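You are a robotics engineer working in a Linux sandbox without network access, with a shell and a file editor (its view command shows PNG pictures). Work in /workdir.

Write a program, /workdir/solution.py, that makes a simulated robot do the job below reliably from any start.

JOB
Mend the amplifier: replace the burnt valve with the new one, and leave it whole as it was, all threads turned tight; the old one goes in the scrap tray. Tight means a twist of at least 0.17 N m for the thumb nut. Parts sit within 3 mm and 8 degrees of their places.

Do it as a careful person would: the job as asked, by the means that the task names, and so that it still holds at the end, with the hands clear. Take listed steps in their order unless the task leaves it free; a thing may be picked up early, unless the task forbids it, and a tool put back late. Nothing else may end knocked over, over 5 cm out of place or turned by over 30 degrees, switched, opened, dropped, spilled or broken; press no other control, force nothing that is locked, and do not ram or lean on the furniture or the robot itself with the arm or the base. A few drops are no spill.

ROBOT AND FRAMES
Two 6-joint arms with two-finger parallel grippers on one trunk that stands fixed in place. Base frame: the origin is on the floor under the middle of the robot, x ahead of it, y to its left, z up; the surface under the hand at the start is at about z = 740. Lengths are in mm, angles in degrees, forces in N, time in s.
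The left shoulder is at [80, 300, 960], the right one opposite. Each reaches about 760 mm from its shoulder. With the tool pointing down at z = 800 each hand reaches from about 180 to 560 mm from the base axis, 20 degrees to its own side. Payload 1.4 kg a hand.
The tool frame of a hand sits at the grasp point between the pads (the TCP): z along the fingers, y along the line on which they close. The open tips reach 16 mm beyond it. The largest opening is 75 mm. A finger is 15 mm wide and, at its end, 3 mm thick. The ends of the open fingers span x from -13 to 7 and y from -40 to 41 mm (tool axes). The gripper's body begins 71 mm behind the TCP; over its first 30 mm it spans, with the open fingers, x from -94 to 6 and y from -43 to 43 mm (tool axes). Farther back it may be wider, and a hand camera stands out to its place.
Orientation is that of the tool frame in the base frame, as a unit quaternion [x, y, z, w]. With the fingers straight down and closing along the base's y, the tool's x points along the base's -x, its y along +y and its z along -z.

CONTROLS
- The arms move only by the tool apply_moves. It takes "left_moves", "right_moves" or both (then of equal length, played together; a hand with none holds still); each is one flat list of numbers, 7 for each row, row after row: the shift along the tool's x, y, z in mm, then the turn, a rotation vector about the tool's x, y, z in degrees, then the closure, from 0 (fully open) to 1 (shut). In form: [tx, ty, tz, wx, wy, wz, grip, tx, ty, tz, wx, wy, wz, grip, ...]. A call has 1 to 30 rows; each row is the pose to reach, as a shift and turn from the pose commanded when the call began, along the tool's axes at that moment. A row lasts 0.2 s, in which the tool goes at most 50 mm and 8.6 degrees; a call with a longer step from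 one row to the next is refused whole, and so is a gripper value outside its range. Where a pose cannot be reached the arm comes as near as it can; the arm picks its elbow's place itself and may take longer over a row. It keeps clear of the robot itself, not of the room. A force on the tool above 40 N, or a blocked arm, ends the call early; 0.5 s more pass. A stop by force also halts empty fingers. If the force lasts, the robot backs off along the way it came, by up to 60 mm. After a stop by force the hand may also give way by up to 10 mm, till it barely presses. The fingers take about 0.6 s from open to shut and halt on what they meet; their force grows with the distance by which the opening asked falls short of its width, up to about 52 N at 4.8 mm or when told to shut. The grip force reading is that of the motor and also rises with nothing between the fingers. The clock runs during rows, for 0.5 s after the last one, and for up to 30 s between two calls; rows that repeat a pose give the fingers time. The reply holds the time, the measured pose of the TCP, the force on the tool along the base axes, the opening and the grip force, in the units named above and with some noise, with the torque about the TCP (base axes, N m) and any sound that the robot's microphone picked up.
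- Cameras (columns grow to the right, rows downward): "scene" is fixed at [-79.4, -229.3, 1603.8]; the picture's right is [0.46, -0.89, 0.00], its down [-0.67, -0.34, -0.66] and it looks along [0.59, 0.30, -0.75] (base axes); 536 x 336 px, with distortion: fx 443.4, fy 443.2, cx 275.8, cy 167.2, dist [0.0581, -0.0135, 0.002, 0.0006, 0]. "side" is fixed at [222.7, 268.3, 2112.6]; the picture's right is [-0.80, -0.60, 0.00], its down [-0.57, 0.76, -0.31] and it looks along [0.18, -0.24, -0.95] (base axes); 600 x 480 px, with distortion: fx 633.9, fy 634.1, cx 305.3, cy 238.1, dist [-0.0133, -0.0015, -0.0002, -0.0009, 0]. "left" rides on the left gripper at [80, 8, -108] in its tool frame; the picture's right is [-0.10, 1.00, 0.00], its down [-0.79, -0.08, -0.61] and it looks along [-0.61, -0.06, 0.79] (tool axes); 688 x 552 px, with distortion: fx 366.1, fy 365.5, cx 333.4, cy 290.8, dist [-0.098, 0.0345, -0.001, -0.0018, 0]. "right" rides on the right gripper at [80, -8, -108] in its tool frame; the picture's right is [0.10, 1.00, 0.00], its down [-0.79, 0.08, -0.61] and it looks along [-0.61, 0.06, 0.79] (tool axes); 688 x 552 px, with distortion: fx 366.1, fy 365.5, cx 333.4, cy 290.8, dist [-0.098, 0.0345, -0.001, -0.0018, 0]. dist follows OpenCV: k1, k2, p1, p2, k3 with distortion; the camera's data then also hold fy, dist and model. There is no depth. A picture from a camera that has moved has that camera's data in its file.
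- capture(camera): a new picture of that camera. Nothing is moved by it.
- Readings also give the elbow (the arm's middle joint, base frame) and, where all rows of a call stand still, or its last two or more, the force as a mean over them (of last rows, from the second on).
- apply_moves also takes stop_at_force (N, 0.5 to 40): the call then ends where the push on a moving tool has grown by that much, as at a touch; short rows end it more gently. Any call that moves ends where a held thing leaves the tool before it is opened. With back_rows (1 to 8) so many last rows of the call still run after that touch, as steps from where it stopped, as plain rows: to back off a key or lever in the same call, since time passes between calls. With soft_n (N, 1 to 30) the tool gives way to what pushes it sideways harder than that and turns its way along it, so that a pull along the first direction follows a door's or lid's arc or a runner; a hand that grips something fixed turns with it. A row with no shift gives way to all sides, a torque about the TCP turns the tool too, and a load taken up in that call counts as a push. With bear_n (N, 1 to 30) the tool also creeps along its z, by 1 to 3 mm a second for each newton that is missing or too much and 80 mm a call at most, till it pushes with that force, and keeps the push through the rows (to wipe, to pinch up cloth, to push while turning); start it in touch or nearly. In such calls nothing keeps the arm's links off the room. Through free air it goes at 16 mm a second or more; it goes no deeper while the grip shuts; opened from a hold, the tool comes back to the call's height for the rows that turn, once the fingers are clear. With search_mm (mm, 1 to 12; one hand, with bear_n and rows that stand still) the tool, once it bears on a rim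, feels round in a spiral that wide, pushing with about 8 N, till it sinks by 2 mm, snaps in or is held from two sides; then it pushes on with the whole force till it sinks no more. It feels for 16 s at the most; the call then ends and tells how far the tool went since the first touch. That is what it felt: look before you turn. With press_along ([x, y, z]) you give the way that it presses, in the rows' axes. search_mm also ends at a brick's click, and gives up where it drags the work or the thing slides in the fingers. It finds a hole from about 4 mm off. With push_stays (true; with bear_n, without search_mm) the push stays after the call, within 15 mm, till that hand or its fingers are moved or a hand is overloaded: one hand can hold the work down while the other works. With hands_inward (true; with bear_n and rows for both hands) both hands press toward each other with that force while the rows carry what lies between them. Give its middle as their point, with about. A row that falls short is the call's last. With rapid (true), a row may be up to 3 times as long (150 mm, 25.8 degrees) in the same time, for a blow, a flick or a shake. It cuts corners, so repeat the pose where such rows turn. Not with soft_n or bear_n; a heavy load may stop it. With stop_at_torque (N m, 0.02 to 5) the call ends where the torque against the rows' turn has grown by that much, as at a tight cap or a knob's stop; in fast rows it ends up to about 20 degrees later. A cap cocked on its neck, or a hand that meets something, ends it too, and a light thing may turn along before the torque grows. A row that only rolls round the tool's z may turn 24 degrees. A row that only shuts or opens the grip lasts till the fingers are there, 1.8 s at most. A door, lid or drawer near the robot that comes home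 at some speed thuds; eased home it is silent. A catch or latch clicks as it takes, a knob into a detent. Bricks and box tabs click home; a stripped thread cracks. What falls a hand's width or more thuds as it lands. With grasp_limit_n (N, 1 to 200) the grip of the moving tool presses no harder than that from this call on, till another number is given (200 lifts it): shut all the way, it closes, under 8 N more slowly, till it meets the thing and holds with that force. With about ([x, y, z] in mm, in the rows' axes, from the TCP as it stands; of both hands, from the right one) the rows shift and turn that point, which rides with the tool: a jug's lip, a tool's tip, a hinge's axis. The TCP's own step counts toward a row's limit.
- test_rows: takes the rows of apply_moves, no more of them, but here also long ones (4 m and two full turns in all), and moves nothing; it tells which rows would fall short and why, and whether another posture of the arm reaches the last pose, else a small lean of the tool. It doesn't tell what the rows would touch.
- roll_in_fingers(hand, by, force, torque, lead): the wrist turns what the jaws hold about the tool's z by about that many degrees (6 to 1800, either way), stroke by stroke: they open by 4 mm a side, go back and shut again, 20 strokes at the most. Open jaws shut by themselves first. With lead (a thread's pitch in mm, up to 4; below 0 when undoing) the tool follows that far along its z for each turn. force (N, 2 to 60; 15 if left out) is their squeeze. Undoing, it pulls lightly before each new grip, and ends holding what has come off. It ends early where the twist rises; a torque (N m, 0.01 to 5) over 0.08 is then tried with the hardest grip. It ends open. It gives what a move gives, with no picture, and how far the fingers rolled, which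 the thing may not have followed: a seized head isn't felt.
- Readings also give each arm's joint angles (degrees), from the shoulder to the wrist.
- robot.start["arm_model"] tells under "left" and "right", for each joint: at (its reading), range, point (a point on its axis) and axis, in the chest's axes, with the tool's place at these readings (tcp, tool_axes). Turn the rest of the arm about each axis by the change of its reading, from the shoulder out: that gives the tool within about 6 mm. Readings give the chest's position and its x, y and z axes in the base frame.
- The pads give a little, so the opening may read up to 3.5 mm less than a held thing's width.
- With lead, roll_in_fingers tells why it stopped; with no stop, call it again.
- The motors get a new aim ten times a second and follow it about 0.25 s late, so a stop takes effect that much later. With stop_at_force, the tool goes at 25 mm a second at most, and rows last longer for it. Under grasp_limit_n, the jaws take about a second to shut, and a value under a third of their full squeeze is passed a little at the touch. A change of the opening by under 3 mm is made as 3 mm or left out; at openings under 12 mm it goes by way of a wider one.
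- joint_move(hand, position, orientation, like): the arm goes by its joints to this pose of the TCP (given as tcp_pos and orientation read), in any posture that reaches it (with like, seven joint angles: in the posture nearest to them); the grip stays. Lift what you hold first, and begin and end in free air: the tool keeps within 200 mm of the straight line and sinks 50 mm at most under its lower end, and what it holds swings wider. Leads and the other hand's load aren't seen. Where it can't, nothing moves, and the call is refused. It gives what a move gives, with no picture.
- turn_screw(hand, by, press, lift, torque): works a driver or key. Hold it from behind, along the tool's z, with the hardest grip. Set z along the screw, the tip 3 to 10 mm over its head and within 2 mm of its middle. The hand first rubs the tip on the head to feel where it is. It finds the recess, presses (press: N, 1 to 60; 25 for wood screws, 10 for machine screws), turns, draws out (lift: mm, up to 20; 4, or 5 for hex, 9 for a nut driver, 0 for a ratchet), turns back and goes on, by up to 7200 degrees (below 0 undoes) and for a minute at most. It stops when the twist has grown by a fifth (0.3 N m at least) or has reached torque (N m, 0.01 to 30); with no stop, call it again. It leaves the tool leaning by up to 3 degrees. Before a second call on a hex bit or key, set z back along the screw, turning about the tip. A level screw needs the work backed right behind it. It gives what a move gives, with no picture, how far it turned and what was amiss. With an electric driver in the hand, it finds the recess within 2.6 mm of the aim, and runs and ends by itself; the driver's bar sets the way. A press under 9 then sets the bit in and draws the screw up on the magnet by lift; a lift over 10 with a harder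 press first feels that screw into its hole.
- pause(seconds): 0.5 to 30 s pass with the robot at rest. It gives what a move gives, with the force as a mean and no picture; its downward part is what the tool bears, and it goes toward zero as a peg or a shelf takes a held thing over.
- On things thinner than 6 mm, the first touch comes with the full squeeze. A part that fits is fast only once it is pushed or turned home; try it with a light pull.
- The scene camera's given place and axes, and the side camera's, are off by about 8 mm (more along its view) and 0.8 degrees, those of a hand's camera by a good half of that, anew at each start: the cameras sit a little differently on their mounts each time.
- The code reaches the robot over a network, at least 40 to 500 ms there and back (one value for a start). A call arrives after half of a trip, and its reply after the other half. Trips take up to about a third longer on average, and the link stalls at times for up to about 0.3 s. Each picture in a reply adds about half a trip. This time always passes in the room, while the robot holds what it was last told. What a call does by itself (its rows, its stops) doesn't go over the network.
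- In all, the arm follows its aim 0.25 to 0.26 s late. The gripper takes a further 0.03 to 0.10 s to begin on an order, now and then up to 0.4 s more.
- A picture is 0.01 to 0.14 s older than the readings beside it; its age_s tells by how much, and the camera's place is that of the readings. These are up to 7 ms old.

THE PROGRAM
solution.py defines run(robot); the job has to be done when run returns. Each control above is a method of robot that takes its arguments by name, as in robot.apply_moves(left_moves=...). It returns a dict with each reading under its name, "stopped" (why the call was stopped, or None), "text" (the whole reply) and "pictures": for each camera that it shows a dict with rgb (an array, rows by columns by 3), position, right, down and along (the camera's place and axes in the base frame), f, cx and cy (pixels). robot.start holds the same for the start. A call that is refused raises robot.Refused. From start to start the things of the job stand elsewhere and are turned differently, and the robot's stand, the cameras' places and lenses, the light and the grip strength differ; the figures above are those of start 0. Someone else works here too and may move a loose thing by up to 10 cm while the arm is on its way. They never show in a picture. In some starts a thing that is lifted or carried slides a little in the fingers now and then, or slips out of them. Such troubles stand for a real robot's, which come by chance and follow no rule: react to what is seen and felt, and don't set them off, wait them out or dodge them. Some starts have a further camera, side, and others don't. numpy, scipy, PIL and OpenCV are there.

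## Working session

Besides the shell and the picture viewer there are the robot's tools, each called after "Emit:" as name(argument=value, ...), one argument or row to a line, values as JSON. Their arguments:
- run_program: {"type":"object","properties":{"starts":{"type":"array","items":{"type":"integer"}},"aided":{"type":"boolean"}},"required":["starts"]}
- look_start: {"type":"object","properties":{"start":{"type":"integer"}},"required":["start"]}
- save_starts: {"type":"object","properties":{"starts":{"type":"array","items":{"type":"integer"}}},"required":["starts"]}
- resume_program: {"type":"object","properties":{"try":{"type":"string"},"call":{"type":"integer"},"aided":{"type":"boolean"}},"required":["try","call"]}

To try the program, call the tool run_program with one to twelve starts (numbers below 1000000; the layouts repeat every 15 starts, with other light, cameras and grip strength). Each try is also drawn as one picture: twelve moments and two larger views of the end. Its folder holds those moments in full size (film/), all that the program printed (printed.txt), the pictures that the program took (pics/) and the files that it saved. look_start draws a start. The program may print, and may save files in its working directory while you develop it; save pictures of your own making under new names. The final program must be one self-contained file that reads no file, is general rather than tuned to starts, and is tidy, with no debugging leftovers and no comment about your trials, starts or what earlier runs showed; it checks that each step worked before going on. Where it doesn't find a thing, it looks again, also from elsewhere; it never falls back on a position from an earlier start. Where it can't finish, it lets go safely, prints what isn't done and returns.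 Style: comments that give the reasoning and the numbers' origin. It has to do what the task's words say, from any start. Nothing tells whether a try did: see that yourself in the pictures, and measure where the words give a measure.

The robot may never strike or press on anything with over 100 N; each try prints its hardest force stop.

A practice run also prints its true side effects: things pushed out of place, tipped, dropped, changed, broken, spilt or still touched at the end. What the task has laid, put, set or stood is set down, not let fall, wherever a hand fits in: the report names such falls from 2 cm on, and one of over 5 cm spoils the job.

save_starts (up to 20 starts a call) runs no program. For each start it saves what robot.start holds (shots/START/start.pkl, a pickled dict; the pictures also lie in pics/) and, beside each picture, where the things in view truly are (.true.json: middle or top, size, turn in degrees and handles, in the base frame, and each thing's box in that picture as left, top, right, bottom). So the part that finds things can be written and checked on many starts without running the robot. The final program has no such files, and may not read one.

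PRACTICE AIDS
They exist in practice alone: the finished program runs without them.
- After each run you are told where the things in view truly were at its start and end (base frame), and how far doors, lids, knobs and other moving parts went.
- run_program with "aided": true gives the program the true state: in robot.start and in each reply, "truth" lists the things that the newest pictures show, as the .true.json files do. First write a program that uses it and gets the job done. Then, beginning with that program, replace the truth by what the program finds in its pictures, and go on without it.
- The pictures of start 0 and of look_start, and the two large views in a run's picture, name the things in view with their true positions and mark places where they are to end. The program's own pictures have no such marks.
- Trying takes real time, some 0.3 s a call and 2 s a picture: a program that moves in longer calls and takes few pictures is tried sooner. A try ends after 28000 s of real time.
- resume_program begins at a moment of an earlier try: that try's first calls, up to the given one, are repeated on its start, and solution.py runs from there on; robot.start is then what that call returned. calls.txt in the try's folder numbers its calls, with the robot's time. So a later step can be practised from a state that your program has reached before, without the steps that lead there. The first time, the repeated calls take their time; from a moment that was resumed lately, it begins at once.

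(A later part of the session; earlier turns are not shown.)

Emit:
run_program(
  starts=[306,307,308,309,310,311],
)

```text
start 306: the program ran to its end; ended at 1505 s after 608 calls; force stops 0; side effects: none; picture: runs/065_start306/film.png
truly, at the start (base frame, mm): valve cage middle [425.0, -170.0, 860.0], turned -135.0 degrees; preamp valve middle [467.0, -128.0, 821.0], turned -135.0 degrees; new valve middle [345.0, -95.0, 755.0], turned 157.0 degrees; rectifier valve middle [383.0, -213.0, 826.0], turned -135.0 degrees; thumb nut middle [496.0, -99.0, 897.0], turned -135.0 degrees; thumb nut middle [354.0, -242.0, 897.0], turned -135.0 degrees; burnt valve middle [425.0, -170.0, 831.0], turned -135.0 degrees; amp scrap top [641.0, -47.0, 744.0], turned -164.0 degrees; amplifier chassis middle [448.0, -193.0, 822.0], turned -135.0 degrees; amplifier tone knob middle [352.0, -180.0, 775.0], turned to -135.0 degrees (shut -135.0, open 135.0); red bar magnet middle [319.0, -401.0, 752.0], turned -135.0 degrees; brass base plate middle [270.0, -352.0, 760.0], turned -135.0 degrees; blue bar magnet middle [349.0, -431.0, 752.0], turned -135.0 degrees; amplifier volume knob middle [386.0, -146.0, 775.0], turned to -135.0 degrees (shut -135.0, open 135.0); bass pickup cover middle [395.0, -482.0, 750.0], turned -135.0 degrees; cream bobbin middle [163.0, -441.0, 746.0], turned -135.0 degrees
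truly, at the end (base frame, mm): valve cage middle [424.0, -171.0, 860.0], turned -135.0 degrees; preamp valve middle [467.0, -128.0, 821.0], turned -135.0 degrees; new valve middle [425.0, -170.0, 831.0], turned -131.0 degrees; rectifier valve middle [383.0, -213.0, 826.0], turned -135.0 degrees; thumb nut middle [496.0, -99.0, 897.0], turned 161.0 degrees; thumb nut middle [354.0, -242.0, 897.0], turned -98.0 degrees; burnt valve middle [650.0, -42.0, 759.0], turned 177.0 degrees; amp scrap top [641.0, -47.0, 744.0], turned -164.0 degrees; brass base plate middle [270.0, -352.0, 760.0], turned -135.0 degrees; amplifier tone knob middle [352.0, -180.0, 775.0], turned to -135.0 degrees (shut -135.0, open 135.0); red bar magnet middle [319.0, -401.0, 752.0], turned -135.0 degrees; blue bar magnet middle [349.0, -431.0, 752.0], turned -135.0 degrees; amplifier chassis middle [448.0, -193.0, 822.0], turned -135.0 degrees; amplifier volume knob middle [386.0, -146.0, 775.0], turned to -135.0 degrees (shut -135.0, open 135.0); bass pickup cover middle [395.0, -482.0, 750.0], turned -135.0 degrees; cream bobbin middle [163.0, -441.0, 746.0], turned -135.0 degrees
truly, parts that move: amplifier tone knob turns from -135 (shut) to 135 (open) degrees: -135 at the start, -135 to -135 on the way, -135 at the end; amplifier volume knob turns from -135 (shut) to 135 (open) degrees: -135 at the start, -135 to -135 on the way, -135 at the end
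a nut is tight at 0.32 N m
a nut is tight at 0.37 N m
The amplifier is mended.

start 307: the program ran to its end; ended at 1607 s after 622 calls; force stops 0; side effects: none; picture: runs/065_start307/film.png
truly, at the start (base frame, mm): valve cage middle [425.0, -170.0, 860.0], turned -135.0 degrees; preamp valve middle [467.0, -128.0, 821.0], turned -135.0 degrees; new valve middle [408.0, -69.0, 755.0], turned -117.0 degrees; rectifier valve middle [383.0, -213.0, 826.0], turned -135.0 degrees; thumb nut middle [496.0, -99.0, 897.0], turned -135.0 degrees; thumb nut middle [354.0, -242.0, 897.0], turned -135.0 degrees; burnt valve middle [425.0, -170.0, 831.0], turned -135.0 degrees; amp scrap top [608.0, 20.0, 744.0], turned 18.0 degrees; amplifier chassis middle [448.0, -193.0, 822.0], turned -135.0 degrees; amplifier tone knob middle [352.0, -180.0, 775.0], turned to -135.0 degrees (shut -135.0, open 135.0); red bar magnet middle [319.0, -401.0, 752.0], turned -135.0 degrees; brass base plate middle [270.0, -352.0, 760.0], turned -135.0 degrees; amplifier volume knob middle [386.0, -146.0, 775.0], turned to -135.0 degrees (shut -135.0, open 135.0); blue bar magnet middle [349.0, -431.0, 752.0], turned -135.0 degrees; bass pickup cover middle [395.0, -482.0, 750.0], turned -135.0 degrees; cream bobbin middle [163.0, -441.0, 746.0], turned -135.0 degrees
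truly, at the end (base frame, mm): valve cage middle [424.0, -170.0, 860.0], turned -135.0 degrees; preamp valve middle [467.0, -128.0, 821.0], turned -135.0 degrees; new valve middle [425.0, -170.0, 831.0], turned -134.0 degrees; rectifier valve middle [383.0, -213.0, 826.0], turned -135.0 degrees; thumb nut middle [496.0, -99.0, 897.0], turned -158.0 degrees; thumb nut middle [354.0, -242.0, 897.0], turned -104.0 degrees; burnt valve middle [620.0, 40.0, 759.0], turned -163.0 degrees; amp scrap top [608.0, 20.0, 744.0], turned 18.0 degrees; brass base plate middle [270.0, -352.0, 760.0], turned -135.0 degrees; amplifier tone knob middle [352.0, -180.0, 775.0], turned to -135.0 degrees (shut -135.0, open 135.0); red bar magnet middle [319.0, -401.0, 752.0], turned -135.0 degrees; amplifier chassis middle [448.0, -193.0, 822.0], turned -135.0 degrees; amplifier volume knob middle [386.0, -146.0, 775.0], turned to -135.0 degrees (shut -135.0, open 135.0); blue bar magnet middle [349.0, -431.0, 752.0], turned -135.0 degrees; bass pickup cover middle [395.0, -482.0, 750.0], turned -135.0 degrees; cream bobbin middle [163.0, -441.0, 746.0], turned -135.0 degrees
truly, parts that move: amplifier tone knob turns from -135 (shut) to 135 (open) degrees: -135 at the start, -135 to -135 on the way, -135 at the end; amplifier volume knob turns from -135 (shut) to 135 (open) degrees: -135 at the start, -135 to -135 on the way, -135 at the end
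a nut is tight at 0.38 N m
a nut is tight at 0.28 N m
The amplifier is mended.

start 308: the program ran to its end; ended at 1661 s after 663 calls; force stops 0; side effects: none; picture: runs/065_start308/film.png
truly, at the start (base frame, mm): valve cage middle [425.0, -170.0, 860.0], turned -135.0 degrees; preamp valve middle [467.0, -128.0, 821.0], turned -135.0 degrees; new valve middle [504.0, 4.0, 755.0], turned -35.0 degrees; rectifier valve middle [383.0, -213.0, 826.0], turned -135.0 degrees; thumb nut middle [496.0, -99.0, 897.0], turned -135.0 degrees; thumb nut middle [354.0, -242.0, 897.0], turned -135.0 degrees; burnt valve middle [425.0, -170.0, 831.0], turned -135.0 degrees; amp scrap top [654.0, -72.0, 744.0], turned -120.0 degrees; amplifier chassis middle [448.0, -193.0, 822.0], turned -135.0 degrees; amplifier tone knob middle [352.0, -180.0, 775.0], turned to -135.0 degrees (shut -135.0, open 135.0); red bar magnet middle [319.0, -401.0, 752.0], turned -135.0 degrees; amplifier volume knob middle [386.0, -146.0, 775.0], turned to -135.0 degrees (shut -135.0, open 135.0); brass base plate middle [270.0, -352.0, 760.0], turned -135.0 degrees; blue bar magnet middle [349.0, -431.0, 752.0], turned -135.0 degrees; bass pickup cover middle [395.0, -482.0, 750.0], turned -135.0 degrees; scrap tray middle [654.0, -72.0, 753.0], turned -120.0 degrees
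truly, at the end (base frame, mm): valve cage middle [424.0, -171.0, 860.0], turned -135.0 degrees; preamp valve middle [467.0, -128.0, 821.0], turned -135.0 degrees; new valve middle [425.0, -170.0, 831.0], turned -135.0 degrees; rectifier valve middle [383.0, -213.0, 826.0], turned -135.0 degrees; thumb nut middle [496.0, -99.0, 897.0], turned 161.0 degrees; thumb nut middle [354.0, -242.0, 897.0], turned -99.0 degrees; burnt valve middle [676.0, -57.0, 759.0], turned 57.0 degrees; amp scrap top [654.0, -72.0, 744.0], turned -120.0 degrees; amplifier tone knob middle [352.0, -180.0, 775.0], turned to -135.0 degrees (shut -135.0, open 135.0); brass base plate middle [270.0, -352.0, 760.0], turned -135.0 degrees; red bar magnet middle [319.0, -401.0, 752.0], turned -135.0 degrees; amplifier chassis middle [448.0, -193.0, 822.0], turned -135.0 degrees; amplifier volume knob middle [386.0, -146.0, 775.0], turned to -135.0 degrees (shut -135.0, open 135.0); blue bar magnet middle [349.0, -431.0, 752.0], turned -135.0 degrees; bass pickup cover middle [395.0, -482.0, 750.0], turned -135.0 degrees; cream bobbin middle [163.0, -441.0, 746.0], turned -135.0 degrees
truly, parts that move: amplifier tone knob turns from -135 (shut) to 135 (open) degrees: -135 at the start, -135 to -135 on the way, -135 at the end; amplifier volume knob turns from -135 (shut) to 135 (open) degrees: -135 at the start, -135 to -135 on the way, -135 at the end
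taking off the cage: the arm stopped: stopped in row 7 (right hand): the held thing left the tool; the commanded pose is now the measured one
taking off the cage: the arm stopped: stopped in row 7 (right hand): the held thing left the tool; the commanded pose is now the measured one
a nut is tight at 0.33 N m
a nut is tight at 0.48 N m
The amplifier is mended.

start 309: the program ran to its end; ended at 1387 s after 565 calls; force stops 0; side effects: none; picture: runs/065_start309/film.png
truly, at the start (base frame, mm): valve cage middle [425.0, -241.0, 860.0], turned -135.0 degrees; preamp valve middle [467.0, -199.0, 821.0], turned -135.0 degrees; new valve middle [457.0, -106.0, 755.0], turned -107.0 degrees; rectifier valve middle [383.0, -284.0, 826.0], turned -135.0 degrees; thumb nut middle [496.0, -170.0, 897.0], turned -135.0 degrees; thumb nut middle [354.0, -313.0, 897.0], turned -135.0 degrees; burnt valve middle [425.0, -241.0, 831.0], turned -135.0 degrees; amp scrap top [643.0, -157.0, 744.0], turned -124.0 degrees; cream bobbin middle [163.0, -511.0, 746.0], turned -135.0 degrees; black bobbin middle [80.0, -595.0, 746.0], turned -135.0 degrees; brass base plate middle [270.0, -423.0, 760.0], turned -135.0 degrees; red bar magnet middle [319.0, -472.0, 752.0], turned -135.0 degrees; blue bar magnet middle [349.0, -501.0, 752.0], turned -135.0 degrees; bass pickup cover middle [395.0, -553.0, 750.0], turned -135.0 degrees; amplifier tone knob middle [352.0, -250.0, 775.0], turned to -135.0 degrees (shut -135.0, open 135.0); leaflet middle [434.0, -802.0, 873.0], turned -135.0 degrees
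truly, at the end (base frame, mm): valve cage middle [424.0, -241.0, 860.0], turned -135.0 degrees; preamp valve middle [467.0, -199.0, 821.0], turned -135.0 degrees; new valve middle [425.0, -241.0, 831.0], turned -137.0 degrees; rectifier valve middle [383.0, -284.0, 826.0], turned -135.0 degrees; thumb nut middle [496.0, -170.0, 897.0], turned -164.0 degrees; thumb nut middle [354.0, -313.0, 897.0], turned 129.0 degrees; burnt valve middle [651.0, -163.0, 759.0], turned 38.0 degrees; amp scrap top [643.0, -157.0, 744.0], turned -124.0 degrees; amplifier tone knob middle [352.0, -250.0, 775.0], turned to -135.0 degrees (shut -135.0, open 135.0); amplifier volume knob middle [386.0, -216.0, 775.0], turned to -135.0 degrees (shut -135.0, open 135.0); amplifier chassis middle [448.0, -264.0, 822.0], turned -135.0 degrees; brass base plate middle [270.0, -423.0, 760.0], turned -135.0 degrees; red bar magnet middle [319.0, -472.0, 752.0], turned -135.0 degrees; blue bar magnet middle [349.0, -501.0, 752.0], turned -135.0 degrees; cream bobbin middle [163.0, -511.0, 746.0], turned -135.0 degrees; bass pickup cover middle [395.0, -553.0, 750.0], turned -135.0 degrees
truly, parts that move: amplifier tone knob turns from -135 (shut) to 135 (open) degrees: -135 at the start, -135 to -135 on the way, -135 at the end; amplifier volume knob turns from -135 (shut) to 135 (open) degrees: -135 at the start, -135 to -135 on the way, -135 at the end
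a nut is tight at 0.40 N m
a nut is tight at 0.43 N m
The amplifier is mended.

start 310: the program ran to its end; ended at 1698 s after 634 calls; force stops 0; side effects: none; picture: runs/065_start310/film.png
truly, at the start (base frame, mm): valve cage middle [425.0, -170.0, 860.0], turned -135.0 degrees; preamp valve middle [467.0, -128.0, 821.0], turned -135.0 degrees; new valve middle [402.0, -28.0, 755.0], turned -163.0 degrees; rectifier valve middle [383.0, -213.0, 826.0], turned -135.0 degrees; thumb nut middle [496.0, -99.0, 897.0], turned -135.0 degrees; thumb nut middle [354.0, -242.0, 897.0], turned -135.0 degrees; burnt valve middle [425.0, -170.0, 831.0], turned -135.0 degrees; amp scrap top [542.0, 54.0, 744.0], turned 94.0 degrees; amplifier chassis middle [448.0, -193.0, 822.0], turned -135.0 degrees; amplifier tone knob middle [352.0, -180.0, 775.0], turned to -135.0 degrees (shut -135.0, open 135.0); red bar magnet middle [319.0, -401.0, 752.0], turned -135.0 degrees; amplifier volume knob middle [386.0, -146.0, 775.0], turned to -135.0 degrees (shut -135.0, open 135.0); brass base plate middle [270.0, -352.0, 760.0], turned -135.0 degrees; blue bar magnet middle [349.0, -431.0, 752.0], turned -135.0 degrees; bass pickup cover middle [395.0, -482.0, 750.0], turned -135.0 degrees; leaflet middle [755.0, -311.0, 873.0], turned -117.0 degrees
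truly, at the end (base frame, mm): valve cage middle [424.0, -170.0, 860.0], turned -135.0 degrees; preamp valve middle [467.0, -128.0, 821.0], turned -135.0 degrees; new valve middle [425.0, -170.0, 831.0], turned -134.0 degrees; rectifier valve middle [383.0, -213.0, 826.0], turned -135.0 degrees; thumb nut middle [496.0, -99.0, 897.0], turned -142.0 degrees; thumb nut middle [354.0, -242.0, 897.0], turned -97.0 degrees; burnt valve middle [549.0, 49.0, 759.0], turned 109.0 degrees; amp scrap top [542.0, 54.0, 744.0], turned 94.0 degrees; brass base plate middle [270.0, -352.0, 760.0], turned -135.0 degrees; amplifier tone knob middle [352.0, -180.0, 775.0], turned to -135.0 degrees (shut -135.0, open 135.0); red bar magnet middle [319.0, -401.0, 752.0], turned -135.0 degrees; blue bar magnet middle [349.0, -431.0, 752.0], turned -135.0 degrees; amplifier chassis middle [448.0, -193.0, 822.0], turned -135.0 degrees; amplifier volume knob middle [386.0, -146.0, 775.0], turned to -135.0 degrees (shut -135.0, open 135.0); bass pickup cover middle [395.0, -482.0, 750.0], turned -135.0 degrees; cream bobbin middle [163.0, -441.0, 746.0], turned -135.0 degrees
truly, parts that move: amplifier tone knob turns from -135 (shut) to 135 (open) degrees: -135 at the start, -135 to -135 on the way, -135 at the end; amplifier volume knob turns from -135 (shut) to 135 (open) degrees: -135 at the start, -135 to -135 on the way, -135 at the end
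taking off a nut: the arm stopped: stopped in row 14 (right hand): the held thing left the tool; the commanded pose is now the measured one
a nut is tight at 0.28 N m
a nut is tight at 0.42 N m
The amplifier is mended.

start 311: the program ran to its end; ended at 1821 s after 674 calls; force stops 0; side effects: none; picture: runs/065_start311/film.png
truly, at the start (base frame, mm): valve cage middle [425.0, -170.0, 860.0], turned -135.0 degrees; preamp valve middle [467.0, -128.0, 821.0], turned -135.0 degrees; new valve middle [537.0, 53.0, 755.0], turned 32.0 degrees; rectifier valve middle [383.0, -213.0, 826.0], turned -135.0 degrees; thumb nut middle [496.0, -99.0, 897.0], turned -135.0 degrees; thumb nut middle [354.0, -242.0, 897.0], turned -135.0 degrees; burnt valve middle [425.0, -170.0, 831.0], turned -135.0 degrees; amp scrap top [684.0, -104.0, 744.0], turned -156.0 degrees; amplifier chassis middle [448.0, -193.0, 822.0], turned -135.0 degrees; amplifier tone knob middle [352.0, -180.0, 775.0], turned to -135.0 degrees (shut -135.0, open 135.0); red bar magnet middle [319.0, -401.0, 752.0], turned -135.0 degrees; amplifier volume knob middle [386.0, -146.0, 775.0], turned to -135.0 degrees (shut -135.0, open 135.0); brass base plate middle [270.0, -352.0, 760.0], turned -135.0 degrees; blue bar magnet middle [349.0, -431.0, 752.0], turned -135.0 degrees; bass pickup cover middle [395.0, -482.0, 750.0], turned -135.0 degrees; cream bobbin middle [163.0, -441.0, 746.0], turned -135.0 degrees
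truly, at the end (base frame, mm): valve cage middle [424.0, -171.0, 860.0], turned -135.0 degrees; preamp valve middle [467.0, -128.0, 821.0], turned -135.0 degrees; new valve middle [425.0, -170.0, 831.0], turned -134.0 degrees; rectifier valve middle [383.0, -213.0, 826.0], turned -135.0 degrees; thumb nut middle [496.0, -99.0, 897.0], turned 153.0 degrees; thumb nut middle [354.0, -242.0, 897.0], turned -66.0 degrees; burnt valve middle [709.0, -109.0, 759.0], turned 11.0 degrees; amp scrap top [683.0, -104.0, 744.0], turned -156.0 degrees; amplifier tone knob middle [352.0, -180.0, 775.0], turned to -135.0 degrees (shut -135.0, open 135.0); brass base plate middle [270.0, -352.0, 760.0], turned -135.0 degrees; red bar magnet middle [319.0, -401.0, 752.0], turned -135.0 degrees; amplifier chassis middle [448.0, -193.0, 822.0], turned -135.0 degrees; blue bar magnet middle [349.0, -431.0, 752.0], turned -135.0 degrees; amplifier volume knob middle [386.0, -146.0, 775.0], turned to -135.0 degrees (shut -135.0, open 135.0); bass pickup cover middle [395.0, -482.0, 750.0], turned -135.0 degrees; cream bobbin middle [163.0, -441.0, 746.0], turned -135.0 degrees
truly, parts that move: amplifier tone knob turns from -135 (shut) to 135 (open) degrees: -135 at the start, -135 to -135 on the way, -135 at the end; amplifier volume knob turns from -135 (shut) to 135 (open) degrees: -135 at the start, -135 to -135 on the way, -135 at the end
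taking off the cage: the arm stopped: stopped in row 8 (right hand): the held thing left the tool; the commanded pose is now the measured one
a nut is tight at 0.34 N m
screwing on a nut: the arm stopped: stopped in row 28 (right hand): the held thing left the tool; the commanded pose is now the measured one
screwing on a nut: the arm stopped: stopped in row 29 (right hand): the held thing left the tool; the commanded pose is now the measured one
screwing on a nut: the arm stopped: stopped in row 28 (right hand): the held thing left the tool; the commanded pose is now the measured one
screwing on a nut: the arm stopped: stopped in row 28 (right hand): the held thing left the tool; the commanded pose is now the measured one
NOT DONE: a nut is not on tight
```

View /workdir/runs/065_start311/film.png

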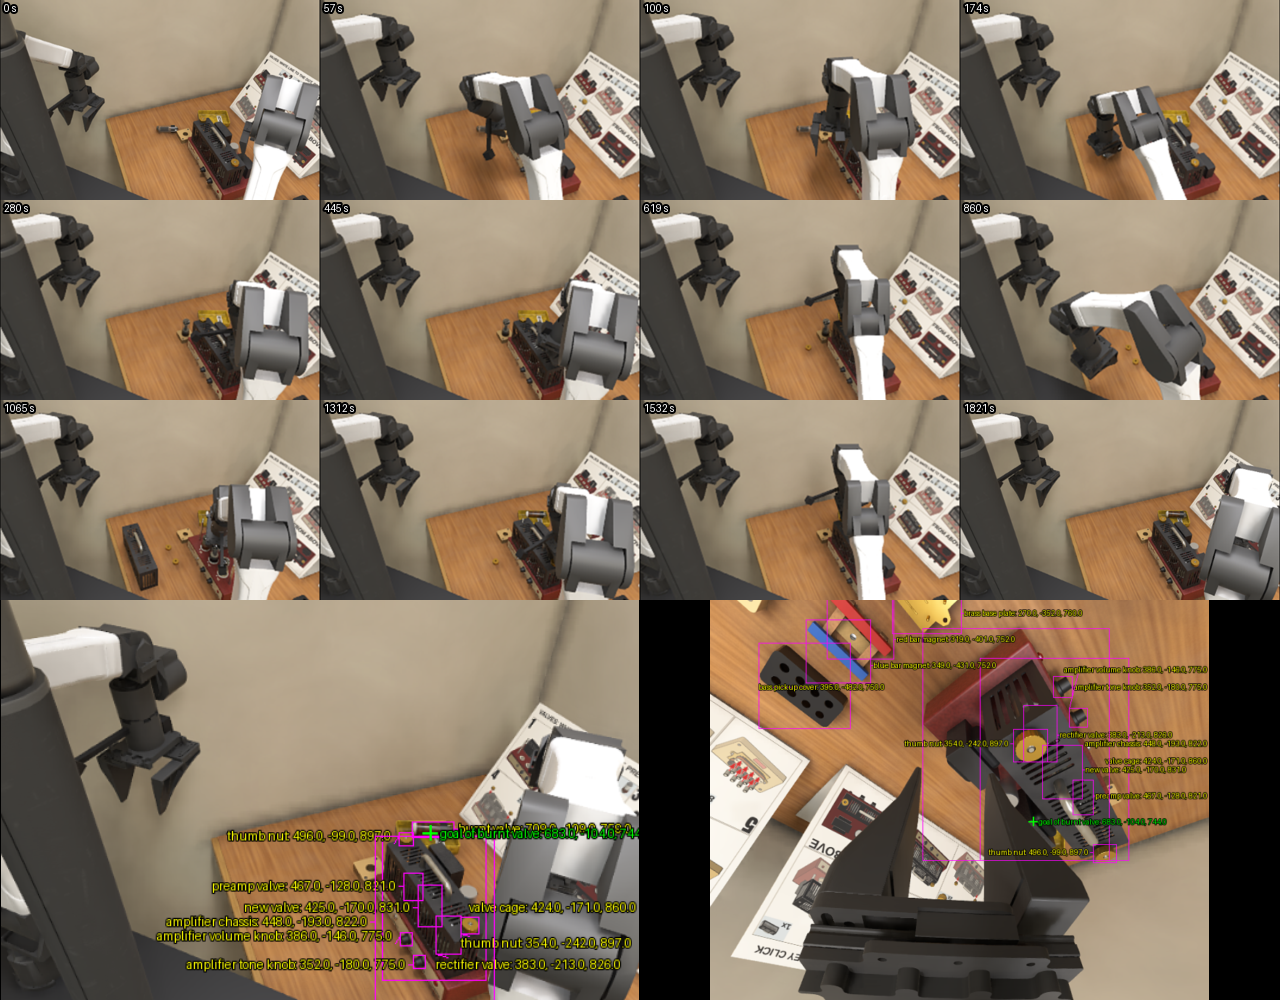

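```bash
cd /workdir; ls runs/065_start311; tail -130 runs/065_start311/calls.txt | cut -c1-220; ls src; wc -l src/*
```

```text
calls.txt
film
film.png
pics
printed.txt
solution.py
545 1412.1 s apply_moves
546 1413.7 s apply_moves
547 1416.0 s apply_moves
548 1417.8 s apply_moves
549 1419.4 s apply_moves
550 1422.7 s apply_moves
551 1424.7 s apply_moves
552 1425.7 s apply_moves
553 1426.9 s apply_moves
554 1431.1 s apply_moves
555 1432.0 s apply_moves
556 1437.6 s apply_moves
557 1437.8 s capture
558 1440.8 s apply_moves
559 1442.4 s apply_moves
560 1443.9 s apply_moves
561 1445.5 s apply_moves
562 1447.1 s apply_moves
563 1448.3 s apply_moves
564 1454.9 s apply_moves
565 1456.0 s apply_moves
566 1462.6 s apply_moves
567 1463.8 s apply_moves
568 1470.3 s apply_moves
569 1471.5 s apply_moves
570 1478.0 s apply_moves
571 1479.4 s apply_moves
572 1486.0 s apply_moves
573 1487.1 s apply_moves
574 1493.7 s apply_moves
575 1494.9 s apply_moves
576 1501.4 s apply_moves
577 1502.6 s apply_moves
578 1509.2 s apply_moves
579 1510.3 s apply_moves
580 1516.9 s apply_moves
581 1518.0 s apply_moves
582 1524.6 s apply_moves
583 1525.8 s apply_moves
584 1532.3 s apply_moves
585 1533.3 s apply_moves
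586 1539.9 s apply_moves
587 1541.2 s apply_moves
588 1547.8 s apply_moves
589 1548.9 s apply_moves
590 1555.5 s apply_moves
591 1556.7 s apply_moves
592 1563.2 s apply_moves
593 1564.4 s apply_moves
594 1570.9 s apply_moves
595 1572.2 s apply_moves
596 1579.3 s apply_moves
597 1580.4 s apply_moves
598 1587.2 s apply_moves
599 1588.6 s apply_moves
600 1595.1 s apply_moves
601 1596.3 s apply_moves
602 1602.9 s apply_moves
603 1604.0 s apply_moves
604 1610.4 s apply_moves
605 1611.5 s apply_moves
606 1618.1 s apply_moves
607 1619.3 s apply_moves
608 1625.6 s apply_moves
609 1626.6 s apply_moves
610 1633.0 s apply_moves
611 1634.1 s apply_moves
612 1641.4 s apply_moves
613 1643.7 s pause
614 1644.6 s joint_move
615 1645.6 s apply_moves
616 1646.7 s apply_moves
617 1651.7 s apply_moves
618 1652.7 s apply_moves
619 1658.4 s apply_moves
620 1658.7 s capture
621 1661.7 s apply_moves
622 1663.2 s apply_moves
623 1664.8 s apply_moves
624 1666.4 s apply_moves
625 1667.5 s apply_moves
626 1674.6 s apply_moves
627 1675.9 s apply_moves
628 1682.5 s apply_moves
629 1683.7 s apply_moves
630 1691.2 s apply_moves
631 1693.5 s pause
632 1694.4 s joint_move
633 1695.4 s apply_moves
634 1696.5 s apply_moves
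635 1700.3 s apply_moves
636 1701.3 s apply_moves
637 1707.0 s apply_moves
638 1707.3 s capture
639 1710.3 s apply_moves
640 1712.1 s apply_moves
641 1713.2 s apply_moves
642 1720.5 s apply_moves
643 1721.8 s apply_moves
644 1728.4 s apply_moves
645 1729.5 s apply_moves
646 1736.6 s apply_moves
647 1738.9 s pause
648 1739.8 s joint_move
649 1740.8 s apply_moves
650 1741.9 s apply_moves
651 1745.7 s apply_moves
652 1746.7 s apply_moves
653 1752.5 s apply_moves
654 1752.7 s capture
655 1755.6 s apply_moves
656 1757.8 s apply_moves
657 1759.3 s apply_moves
658 1760.9 s apply_moves
659 1762.1 s apply_moves
660 1769.2 s apply_moves
661 1770.4 s apply_moves
662 1777.0 s apply_moves
663 1778.1 s apply_moves
664 1785.7 s apply_moves
665 1788.0 s pause
666 1788.9 s joint_move
667 1789.9 s apply_moves
668 1790.8 s joint_move
669 1791.8 s apply_moves
670 1796.7 s apply_moves
671 1803.5 s apply_moves
672 1810.3 s apply_moves
673 1817.0 s apply_moves
674 1820.4 s apply_moves
10_geometry.py
20_vision.py
30_arm.py
40_parts.py
50_job.py
52_fallen.py
55_valves.py
60_nuts.py
80_steps.py
90_run.py
   193 src/10_geometry.py
   314 src/20_vision.py
   365 src/30_arm.py
   141 src/40_parts.py
   733 src/50_job.py
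   255 src/52_fallen.py
   269 src/55_valves.py
   367 src/60_nuts.py
   124 src/80_steps.py
     6 src/90_run.py
  2767 total
```

```bash
cd /workdir; cat src/60_nuts.py
```

```text
    # -- the nuts
    # The far nut is out of reach with the fingers straight down, so they are pitched forward and the
    # hand swings about the stud in strokes.

    NUT_POINT = np.array([-0.5, 0, 10])    # between the tips, which then stay 2.5 mm above the cage
    TIP_POINTS = NUT_POINT, (3, 0, 13), (-2, 0, 13)    # for a nut that lies low: also the tips' corners
    NUT_PITCH = 20
    NUT_FORCE = 25

    def nut_hold(self, head, yaw):
        return tool_at(head, attitude(self.outward(head) + yaw, self.NUT_PITCH), self.NUT_POINT)

    def swing(self, head):
        """Half the widest stroke that the joints allow."""
        for half in range(90, 20, -5):
            poses = [self.nut_hold(head + dz * UP, yaw) for yaw in np.linspace(-half, half, 9) for dz in (0, 35)]
            if slack(self.arm.joints_for(poses)).min() > 4:
                return half
        raise Trouble("a nut is out of reach")

    def sweep(self, head, start, end, lift=lambda share: 0):
        """Poses of a stroke; lift gives the height over the head for each share of it."""
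        shares = np.linspace(0, 1, int(abs(end - start) / 7.5) + 2)[1:]
        return [self.nut_hold(head + lift(s) * UP, start + s * (end - start)) for s in shares]

    def reach_nut(self, nut, end):
        """Bring the open fingers round a nut on its stud, at one end (1 or -1) of the strokes.
        Returns the nut's head and the yaw there."""
        head = apply(nut.pose, NUT_HEAD)
        yaw = end * self.swing(head)
        self.arm.open_to(nut.opening)
        self.travel(self.nut_hold(head + 35 * UP, yaw))
        view = self.look()
        nut.pose = self.near_chassis(view, apply(inv(self.amp), head)) @ inv(self.amp) @ nut.pose
        if found := self.match(view, [nut], [0.4, 0.4, 1, 0, 0, 0], head):
            nut.pose = found.motion @ nut.pose
        head = apply(nut.pose, NUT_HEAD)
        self.arm.approach(self.nut_hold(head, yaw), self.NUT_POINT, level=1.5, turn=3)
        return head, yaw

    def grip_nut(self, force):
        """Its head is 23.7 mm wide, and the pads give a little."""
        if not 20 < self.arm.grip(force) < 26:
            raise Trouble("the fingers aren't on a nut's rim")

    def swing_back(self, nut, head, yaw):
        """Open and go back to the stroke's start, a little higher so that the tips don't drag."""
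        self.arm.open_to(nut.opening)
        now = (apply(self.arm.pose, self.NUT_POINT) - head)[2]
        self.arm.follow(self.sweep(head, -yaw, yaw, lambda share: np.interp(share, (0, 0.8, 1), (max(now, 4), 4, 0))))
        self.arm.settle(self.nut_hold(head, yaw), self.NUT_POINT, level=2, height=3, turn=3, tries=3)

    def comes_off(self, head, start, end):
        """A stroke that ends with a pull of 9 mm.  On its thread the nut lets the hand follow by 3."""
        arm = self.arm
        low = np.r_[head[:2], apply(arm.pose, self.NUT_POINT)[2]]
        pull = [self.nut_hold(low + dz * UP, end) for dz in (3, 6, 9)]
        arm.follow(self.sweep(low, start, end) + pull, learn=False)
        LOG("stroke", apply(arm.pose, self.NUT_POINT) - low, arm.opening)
        return apply(arm.pose, self.NUT_POINT)[2] > low[2] + 5

    def unscrew(self, nut):
        head, yaw = self.reach_nut(nut, -1)
        self.tight = [other for other in self.tight if other is not nut]
        # The thread has a pitch of 1 mm and lets go after a little over six turns.
        for _ in range(9 * 180 // -yaw):
            self.grip_nut(self.NUT_FORCE)
            if self.comes_off(head, yaw, -yaw):
                nut.pose = frame(apply(self.arm.pose, self.NUT_POINT) - NUT_HEAD)
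                self.take(nut)
                return self.rise(20)
            head[2] -= yaw / 180
            nut.pose = raised(nut.pose, -yaw / 180)
            self.swing_back(nut, head, yaw)
        raise Trouble("a nut doesn't come off")

    def screwing_hold(self, nut, pose):
        """The best grip for screwing on a nut that stands so, with its merit."""
        holds = turned(np.eye(4), 10) @ tool_at(NUT_HEAD, attitude(0, self.NUT_PITCH), self.NUT_POINT)
        merit = self.rate(pose @ holds, nut, 30)
        return merit.max(), holds[merit.argmax()]

    def righting_holds(self):
        """Grips across a nut's rim, and their costs: it is to be put down as nearly upright as may be.  Near the
        table the hand only pitches from -30 to 48 degrees, so from its head it gets onto its hub by way of its rim."""
        grips = list(itertools.product(range(-180, 180, 6), self.TIP_POINTS, (10.5, 7.5)))
        rows = [[tool_at(height * UP, attitude(0, pitch), point)] for pitch, point, height in grips]
        holds = turned(np.eye(4), 15) @ rows
        costs = [max(-30 - pitch, pitch - 48, 0) / 60 + abs(pitch - 10) / 400 + point[2] / 30 - height / 60
                 for pitch, point, height in grips]
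        return holds.reshape(-1, 4, 4), np.repeat(costs, holds.shape[1])

    def wall_holds(self, nut):
        """Grips that just get a nut into the open, whichever way it lies.  Against the chassis only those
        fit that are square to it."""
        middle, square = apply(nut.pose, (0, 0, 8)), bearing(self.amp[:2, 0])
        tilts = combinations(range(0, 360, 10), (-30, -15, 0, 15, 30, 37, 43, 47, 51), (-24, -12, 0, 12, 24))
        holds = [tool_at(middle, attitude(square + yaw, pitch, lean), point)
                 for yaw, pitch, lean in tilts for point in self.TIP_POINTS]
        return inv(nut.pose) @ holds, np.repeat(4 + np.abs(tilts[:, 2]) / 200, len(self.TIP_POINTS))

    def pick_fallen_nut(self, nut):
        holds, costs = map(np.concatenate, zip(self.righting_holds(), self.wall_holds(nut)))
        merit = self.rate(nut.pose @ holds, nut, self.lift_of(nut))
        best = np.where(merit > -0.9, merit / 3 - costs + 8 * np.minimum(merit, 0), -99).argmax()
        LOG("  nut hold", merit[best], costs[best], (nut.pose @ holds[best])[:3, 2], holds[best][:3, 2], (merit > -0.9).sum())
        if merit[best] < -0.9:
            raise Trouble("no grip on a nut", nut)
        self.pick(nut, holds[best], 35)
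        self.rise(self.lift_of(nut))

    def nut_places(self, nut):
        """Free places for the held nut, near by and out of the cage's way, in the attitudes that the
        hand can give it there; and their costs.  It rights itself from a tilt of some 25 degrees."""
        spots = np.mgrid[-240:241:15, -230:60:15, TABLE:TABLE + 1].reshape(3, -1).T
        places = np.array([frame(place) for place in apply(self.room, spots)])
        gaps = self.free_places(nut, places)
        costs = (np.maximum(40 - gaps, 0) / 60 + np.maximum(-110 - spots[:, 1], 0) / 250
                 + norm(places[:, :2, 3] - nut.pose[:2, 3], axis=1) / 1000)
        good = [i for i in np.argsort(costs) if gaps[i] > 15]
        if not good:
            raise Trouble("no room for a nut")
        good = good[:10] + good[10:130:6]
        # It has to be taken from there again, with the grip that screws it on.
        again = np.array([self.screwing_hold(nut, place)[0] for place in places[good]])
        places, costs = places[good], costs[good] + 2 * np.clip(0.4 - again, 0, 0.4)
        out = self.outward(places[costs.argmin(), :, 3])
        turns = [attitude(out + yaw, pitch) for yaw, pitch in combinations(range(-90, 91, 18), range(-36, 53, 4))]
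        turns = turns @ self.grasp[:3, :3]
        tilts = np.degrees(np.arccos(np.clip(turns[:, 2, 2], -1, 1)))
        # The finger tips may reach lower than the nut; then it is let go from a few millimetres up.
        tips = [apply(inv(self.grasp), (x, 0, 16)) - NUT_HEAD for x in (-5, 6)]
        heights = np.maximum(nut.rest_height(turns), 2.5 - (turns[:, 2] @ np.transpose(tips)).min(1))
        poses = np.array([tool_at(height * UP, R, NUT_HEAD) for height, R in zip(heights, turns)])
        upright = tilts < tilts.min() + 30
        return places[:, None] @ poses[upright], costs[:, None] - costs.min() + (tilts[upright] - tilts.min()) / 25

    def carry_nut(self, goal):
        """Straight up, level across and straight down, so that if it slips it lands flat and stays near."""
        ends = self.arm.pose, goal
        top = max(pose[2, 3] for pose in ends)
        for pose in ends:
            if top - pose[2, 3] > 50 and slack(self.arm.joints_for(corner := raised(pose, top - pose[2, 3]))) > 3:
                self.travel(corner)
        self.travel(goal)

    def park_nut(self, nut):
        """Stand a nut on the open table, from the hand or from wherever it has fallen."""
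        for _ in range(7):
            if self.held:
                self.check_grasp()
                self.put_down()
                self.forget(nut)
            if nut not in self.things:
                self.retrieve(nut)
            if self.on_table(nut) and self.screwing_hold(nut, nut.pose)[0] > 0.1:
                return
            self.note_bare(self.view_of(apply(self.room, (0, -130, TABLE)), reach=(260, 360)))
            self.pick_fallen_nut(nut)
        raise Trouble("a nut can't be stood up")

    def remove_nut(self, nut, side):
        if self.seated(nut, self.stud(side)):
            self.note_bare(self.view_of(apply(self.room, (60 * side, -130, TABLE)), reach=(260, 360)))
            self.unscrew(nut)
        self.park_nut(nut)

    def start_nut(self, nut, side):
        """Take a nut from the table, slip it over a stud and turn it onto the thread."""
        arm = self.arm
        self.park_nut(nut)
        self.pick(nut, self.screwing_hold(nut, nut.pose)[1], 40, turn=0)
        self.rise(25)
        self.grip_nut(40)
        seat = raised(self.stud(side), THREAD)
        seat = seat @ placed(0, 0, self.outward(seat[:, 3]) + 180 - bearing((seat @ inv(self.grasp))[:2, 0]))
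        self.carry_nut(raised(seat, STUD_LEAD + 25) @ inv(self.grasp))
        arm.line(raised(seat, STUD_LEAD + 14) @ inv(self.grasp), step=3)
        view = self.check_grasp(plain=0)
        seat = self.near_chassis(view, (side * STUD_X, 0, STUD_TOP)) @ inv(self.amp) @ seat
        self.insert(seat, STUD_LEAD, (0, 0, 0), play=0.8)
        self.lower(seat)
        head, end = apply(arm.pose, self.NUT_POINT), -self.swing(apply(seat, NUT_HEAD))
        arm.follow(self.sweep(head, 0, end + 5), learn=False)
        self.press(-nut.weight)
        if self.comes_off(head, end + 5, end):
            raise Trouble("a nut doesn't take the thread")
        self.let_go()
        nut.pose = raised(self.stud(side), THREAD + end / 360)
        self.back_off()

    def screw_down(self, nut):
        """Run a nut down and tighten it, till the twist is 0.28 N m above that of the free strokes.
        That is the 0.17 N m asked for and well over twice the scatter of the joints' friction.
        The fingers slip round the knurled head at about 0.01 N m for each newton of grip, which
        limits the twist; it swells and ebbs every 30 degrees, so it is read every 8."""
        arm = self.arm
        head, yaw = self.reach_nut(nut, 1)
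        free, force, down = [], 40, self.amp[2, 3] + CAGE_TOP
        for _ in range(10 * 180 // yaw):
            near = nut.pose[2, 3] < down + 2 and len(free) >= 3
            self.grip_nut(force if near else 20)
            marks = np.r_[yaw, np.arange(32 * near, -1, -8) - yaw]
            for start, end in zip(marks, marks[1:]):
                arm.follow(self.sweep(head, start, end), learn=False)
                if not near:
                    free.append(arm.twist)
                twist = arm.twist - np.median(free)
                LOG("  down", end, force, nut.pose[2, 3], apply(arm.pose, self.NUT_POINT) - head, arm.opening, twist, TRUE(self, nut))
                if near and twist >= 0.28:
                    arm.relax()
                    arm.open_to(nut.opening)
                    nut.pose = raised(nut.pose, down - nut.pose[2, 3])
                    self.tight.append(nut)
                    self.back_off()
                    return print("a nut is tight at %.2f N m" % twist)
                force += 2 * (near and twist > 0.1)
            drop = min(yaw / 180, nut.pose[2, 3] - down)
            head[2] -= drop
            nut.pose = raised(nut.pose, -drop)
            self.swing_back(nut, head, yaw)
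        raise Trouble("a nut doesn't get tight")

    def replace_nut(self, nut, side):
        if not self.seated(nut, self.stud(side)):
            self.start_nut(nut, side)
        if nut not in self.tight:
            self.screw_down(nut)

    # -- the cage
    # Its lower edge has to rise 109 mm to clear the studs.

    CAGE_LIFT = 125

    def cage_holds(self):
        most = 30 if self.cage.is_level(self.cage.pose) else 60
        tilts = combinations((0, 180), range(-10, 51, 10), range(-most, most + 1, 10))
        holds = [tool_at(HANDLE, attitude(*tilt), (-2, 0, 6)) for tilt in tilts]
        return np.array(holds)[:, None], norm(tilts[:, 1:] * (1, 1.5), axis=1) / (5 * most)

    def cage_places(self):
        """Free places in front of the amplifier; the narrower, the more they cost."""
        places = np.array([self.room @ placed(x, y, yaw, TABLE - DECK) for x in range(-150, 200, 25)
                           for y in range(-270, -100, 15) for yaw in range(-60, 61, 15)])
        gaps = self.free_places(self.cage, places)
        LOG("  cage places", np.sort(gaps)[::-1][[0, 20, 100]])
        good = np.argsort(-gaps)[:200]
        good = good[gaps[good] > 10]
        if not len(good):
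            raise Trouble("no room for the cage")
        return places[good], np.maximum(60 - gaps[good], 0) / 60

    def carry_cage(self, place):
        """Straight up by the handle from where it is, righting it on the way, and level across to above a place."""
        arm, start = self.arm, self.arm.pose @ self.grasp
        handle = np.r_[apply(start, HANDLE)[:2], HANDLE[2] + self.CAGE_LIFT]
        above = tool_at(handle, rot(z=bearing(start[:2, 0])), HANDLE)
        arm.line(above @ inv(self.grasp), step=7, learn=False)
        arm.line(raised(place, self.CAGE_LIFT - place[2, 3]) @ inv(self.grasp), step=15, learn=False)

    def cage_hold(self, places, costs=0.0):
        lifts = self.CAGE_LIFT + HANDLE[2] - apply(self.cage.pose, HANDLE)[2], self.CAGE_LIFT - places[0, 2, 3]
        merit, hold = self.best_hold(self.cage, *self.cage_holds(), places, lifts, costs)
        if merit < -0.9:
            raise Trouble("no grip on the cage")
        return hold

    def shove_cage(self, way, far):
        """Push the lying cage across the table, with the shut fingers behind its top's upper edge."""
        arm, cage = self.arm, self.cage
        tips = apply(cage.pose, (0, 17 * np.sign(cage.pose[2, 1]), CAGE_TOP + 10))
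        tilts = combinations(bearing(way) + np.array([-90, 90]), range(-20, 51, 10), range(-30, 31, 10))
        poses = np.array([tool_at(tips, attitude(*tilt), (0, 0, 16)) for tilt in tilts])
        push = frame((far + 6) * way)
        merit = self.rate(np.array([poses, push @ poses]), cage, 30, shut=True).min(0)
        merit -= norm(tilts[:, 1:], axis=1) / 200
        LOG("  shove", far, merit.max(), tilts[merit.argmax()])
        if merit.max() < -0.9:
            raise Trouble("the cage can't be got at")
        start = poses[merit.argmax()]
        arm.open_to(0)
        self.travel(raised(start, 40))
        arm.approach(start, level=1.5, height=2, turn=2, tries=4)
        arm.line(push @ start, step=4, learn=False, stop_at_force=25)
        arm.line(frame(-5 * way) @ arm.pose)
        self.rise(40)

    def right_cage(self):
        """Stand up the cage that lies on its side, or first push it to where there is room for that.
        The hand can't turn with it, but in a light grip the round handle turns and the cage swings down."""
        arm, cage = self.arm, self.cage
        way, up = heading(bearing(-cage.pose[:2, 2])), np.sign(cage.pose[2, 1])
        tilts = combinations((0, 180), range(-20, 51, 10), (70, 80, 90, 97))
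        holds = np.array([rot(x=-up * lean) @ attitude(end, pitch) for end, pitch, lean in tilts])
        poses = cage.pose @ [tool_at(HANDLE, R, (-2, 0, 0)) for R in holds]
        # It stands with its handle 122 mm up and needs 4 more askew; that rolls 8 down the pads, and the arm sags.
        lift = frame(45 * way + (TABLE + 122 + 26 - apply(cage.pose, HANDLE)[2]) * UP)
        for far in range(0, 121, 15):
            here = frame(far * way) @ poses
            merit = self.rate(np.array([here, lift @ here]), cage, 30).min(0) - np.abs(tilts[:, 1]) / 200
            if merit.max() > (0.3 if far else -0.3):
                break
        else:
            raise Trouble("no grip on the cage")
        LOG("  right", far, merit.max(), tilts[merit.argmax()])
        if far:
            return self.shove_cage(way, far + 10)
        self.pick(cage, inv(cage.pose) @ poses[merit.argmax()], 7)
        arm.line(lift @ arm.pose, step=4, learn=False)
        cage.pose = tool_at(apply(arm.pose @ self.grasp, HANDLE) - 6 * UP, rot(z=bearing(cage.pose[:2, 0])), HANDLE)
        self.take(cage)
        LOG("  hangs", TRUE(self, cage))
        self.lower(raised(cage.pose, TABLE - DECK - cage.pose[2, 3]), within=12)
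        self.let_go()
        self.back_off()

    def park_cage(self):
        """Stand it on the open table, from the amplifier, from the hand or from wherever it has fallen."""
        cage = self.cage
        if not self.held:
            for _ in range(5):
                if between(cage.pose[:3, 2], UP) > 55:
                    self.right_cage()
                    self.retrieve(cage)
            if self.on_table(cage) and cage.room(cage.pose, self.chassis.boxes()) > 20:
                return
            self.note_bare(self.view_of(apply(self.room, (0, -190, TABLE)), reach=(260, 360)))
            self.pick(cage, self.cage_hold(*self.cage_places()), 50, turn=0.6)
        self.closed = False
        places, costs = self.cage_places()
        place = self.best_place(cage, self.grasp, places, self.CAGE_LIFT + DECK - TABLE, costs)[1]
        LOG("  cage place", apply(inv(self.amp), place[:3, 3]), wrap(bearing(place[:2, 0]) - bearing(self.amp[:2, 0])))
        self.carry_cage(place)
        self.arm.line(raised(place, 30) @ inv(self.grasp), step=15, learn=False)
        self.set_down(place)
        self.confirm(cage, 2, 1)
        LOG("  parked", TRUE(self, cage))

    def lower_cage(self):
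        cage, arm = self.cage, self.arm
        self.park_cage()
        hold = self.cage_hold(self.amp[None])
        # The cage will hide the chassis, so measure that first, from where the hand is going to be.
        arm.open_to(FULL_OPENING)
        self.travel(raised(self.amp, 25) @ hold)
        self.shift_amplifier(self.near_chassis(self.look(), (0, 0, 850)))
        self.pick(cage, hold, 50, turn=1)
        self.carry_cage(self.amp)
        self.check_grasp()
        entry = STUD_TOP - CAGE_TOP + 2
        arm.line(raised(self.amp, entry + 12) @ inv(self.grasp), step=6, learn=False)
        self.check_grasp(plain=0)
        self.insert(self.amp, entry, CAGE_TOP * UP, turn=0.35)
        self.lower(self.amp, 4, within=3)
        self.let_go()
        cage.pose = self.amp
        self.back_off()

    def replace_cage(self):
        # If it has slipped, it may have dropped home by itself; on a stud's tip that end is 15 mm higher.
        ends = apply(inv(self.amp) @ self.cage.pose, [(x, 0, CAGE_TOP) for x in (-STUD_X, STUD_X)])
        if self.held or norm(ends - [(x, 0, CAGE_TOP) for x in (-STUD_X, STUD_X)], axis=1).max() > 5:
            self.lower_cage()
        self.confirm(self.cage, 1, 0.3)
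        self.cage.pose, self.closed = self.amp, True
        LOG("  cage on", TRUE(self, self.cage))
```

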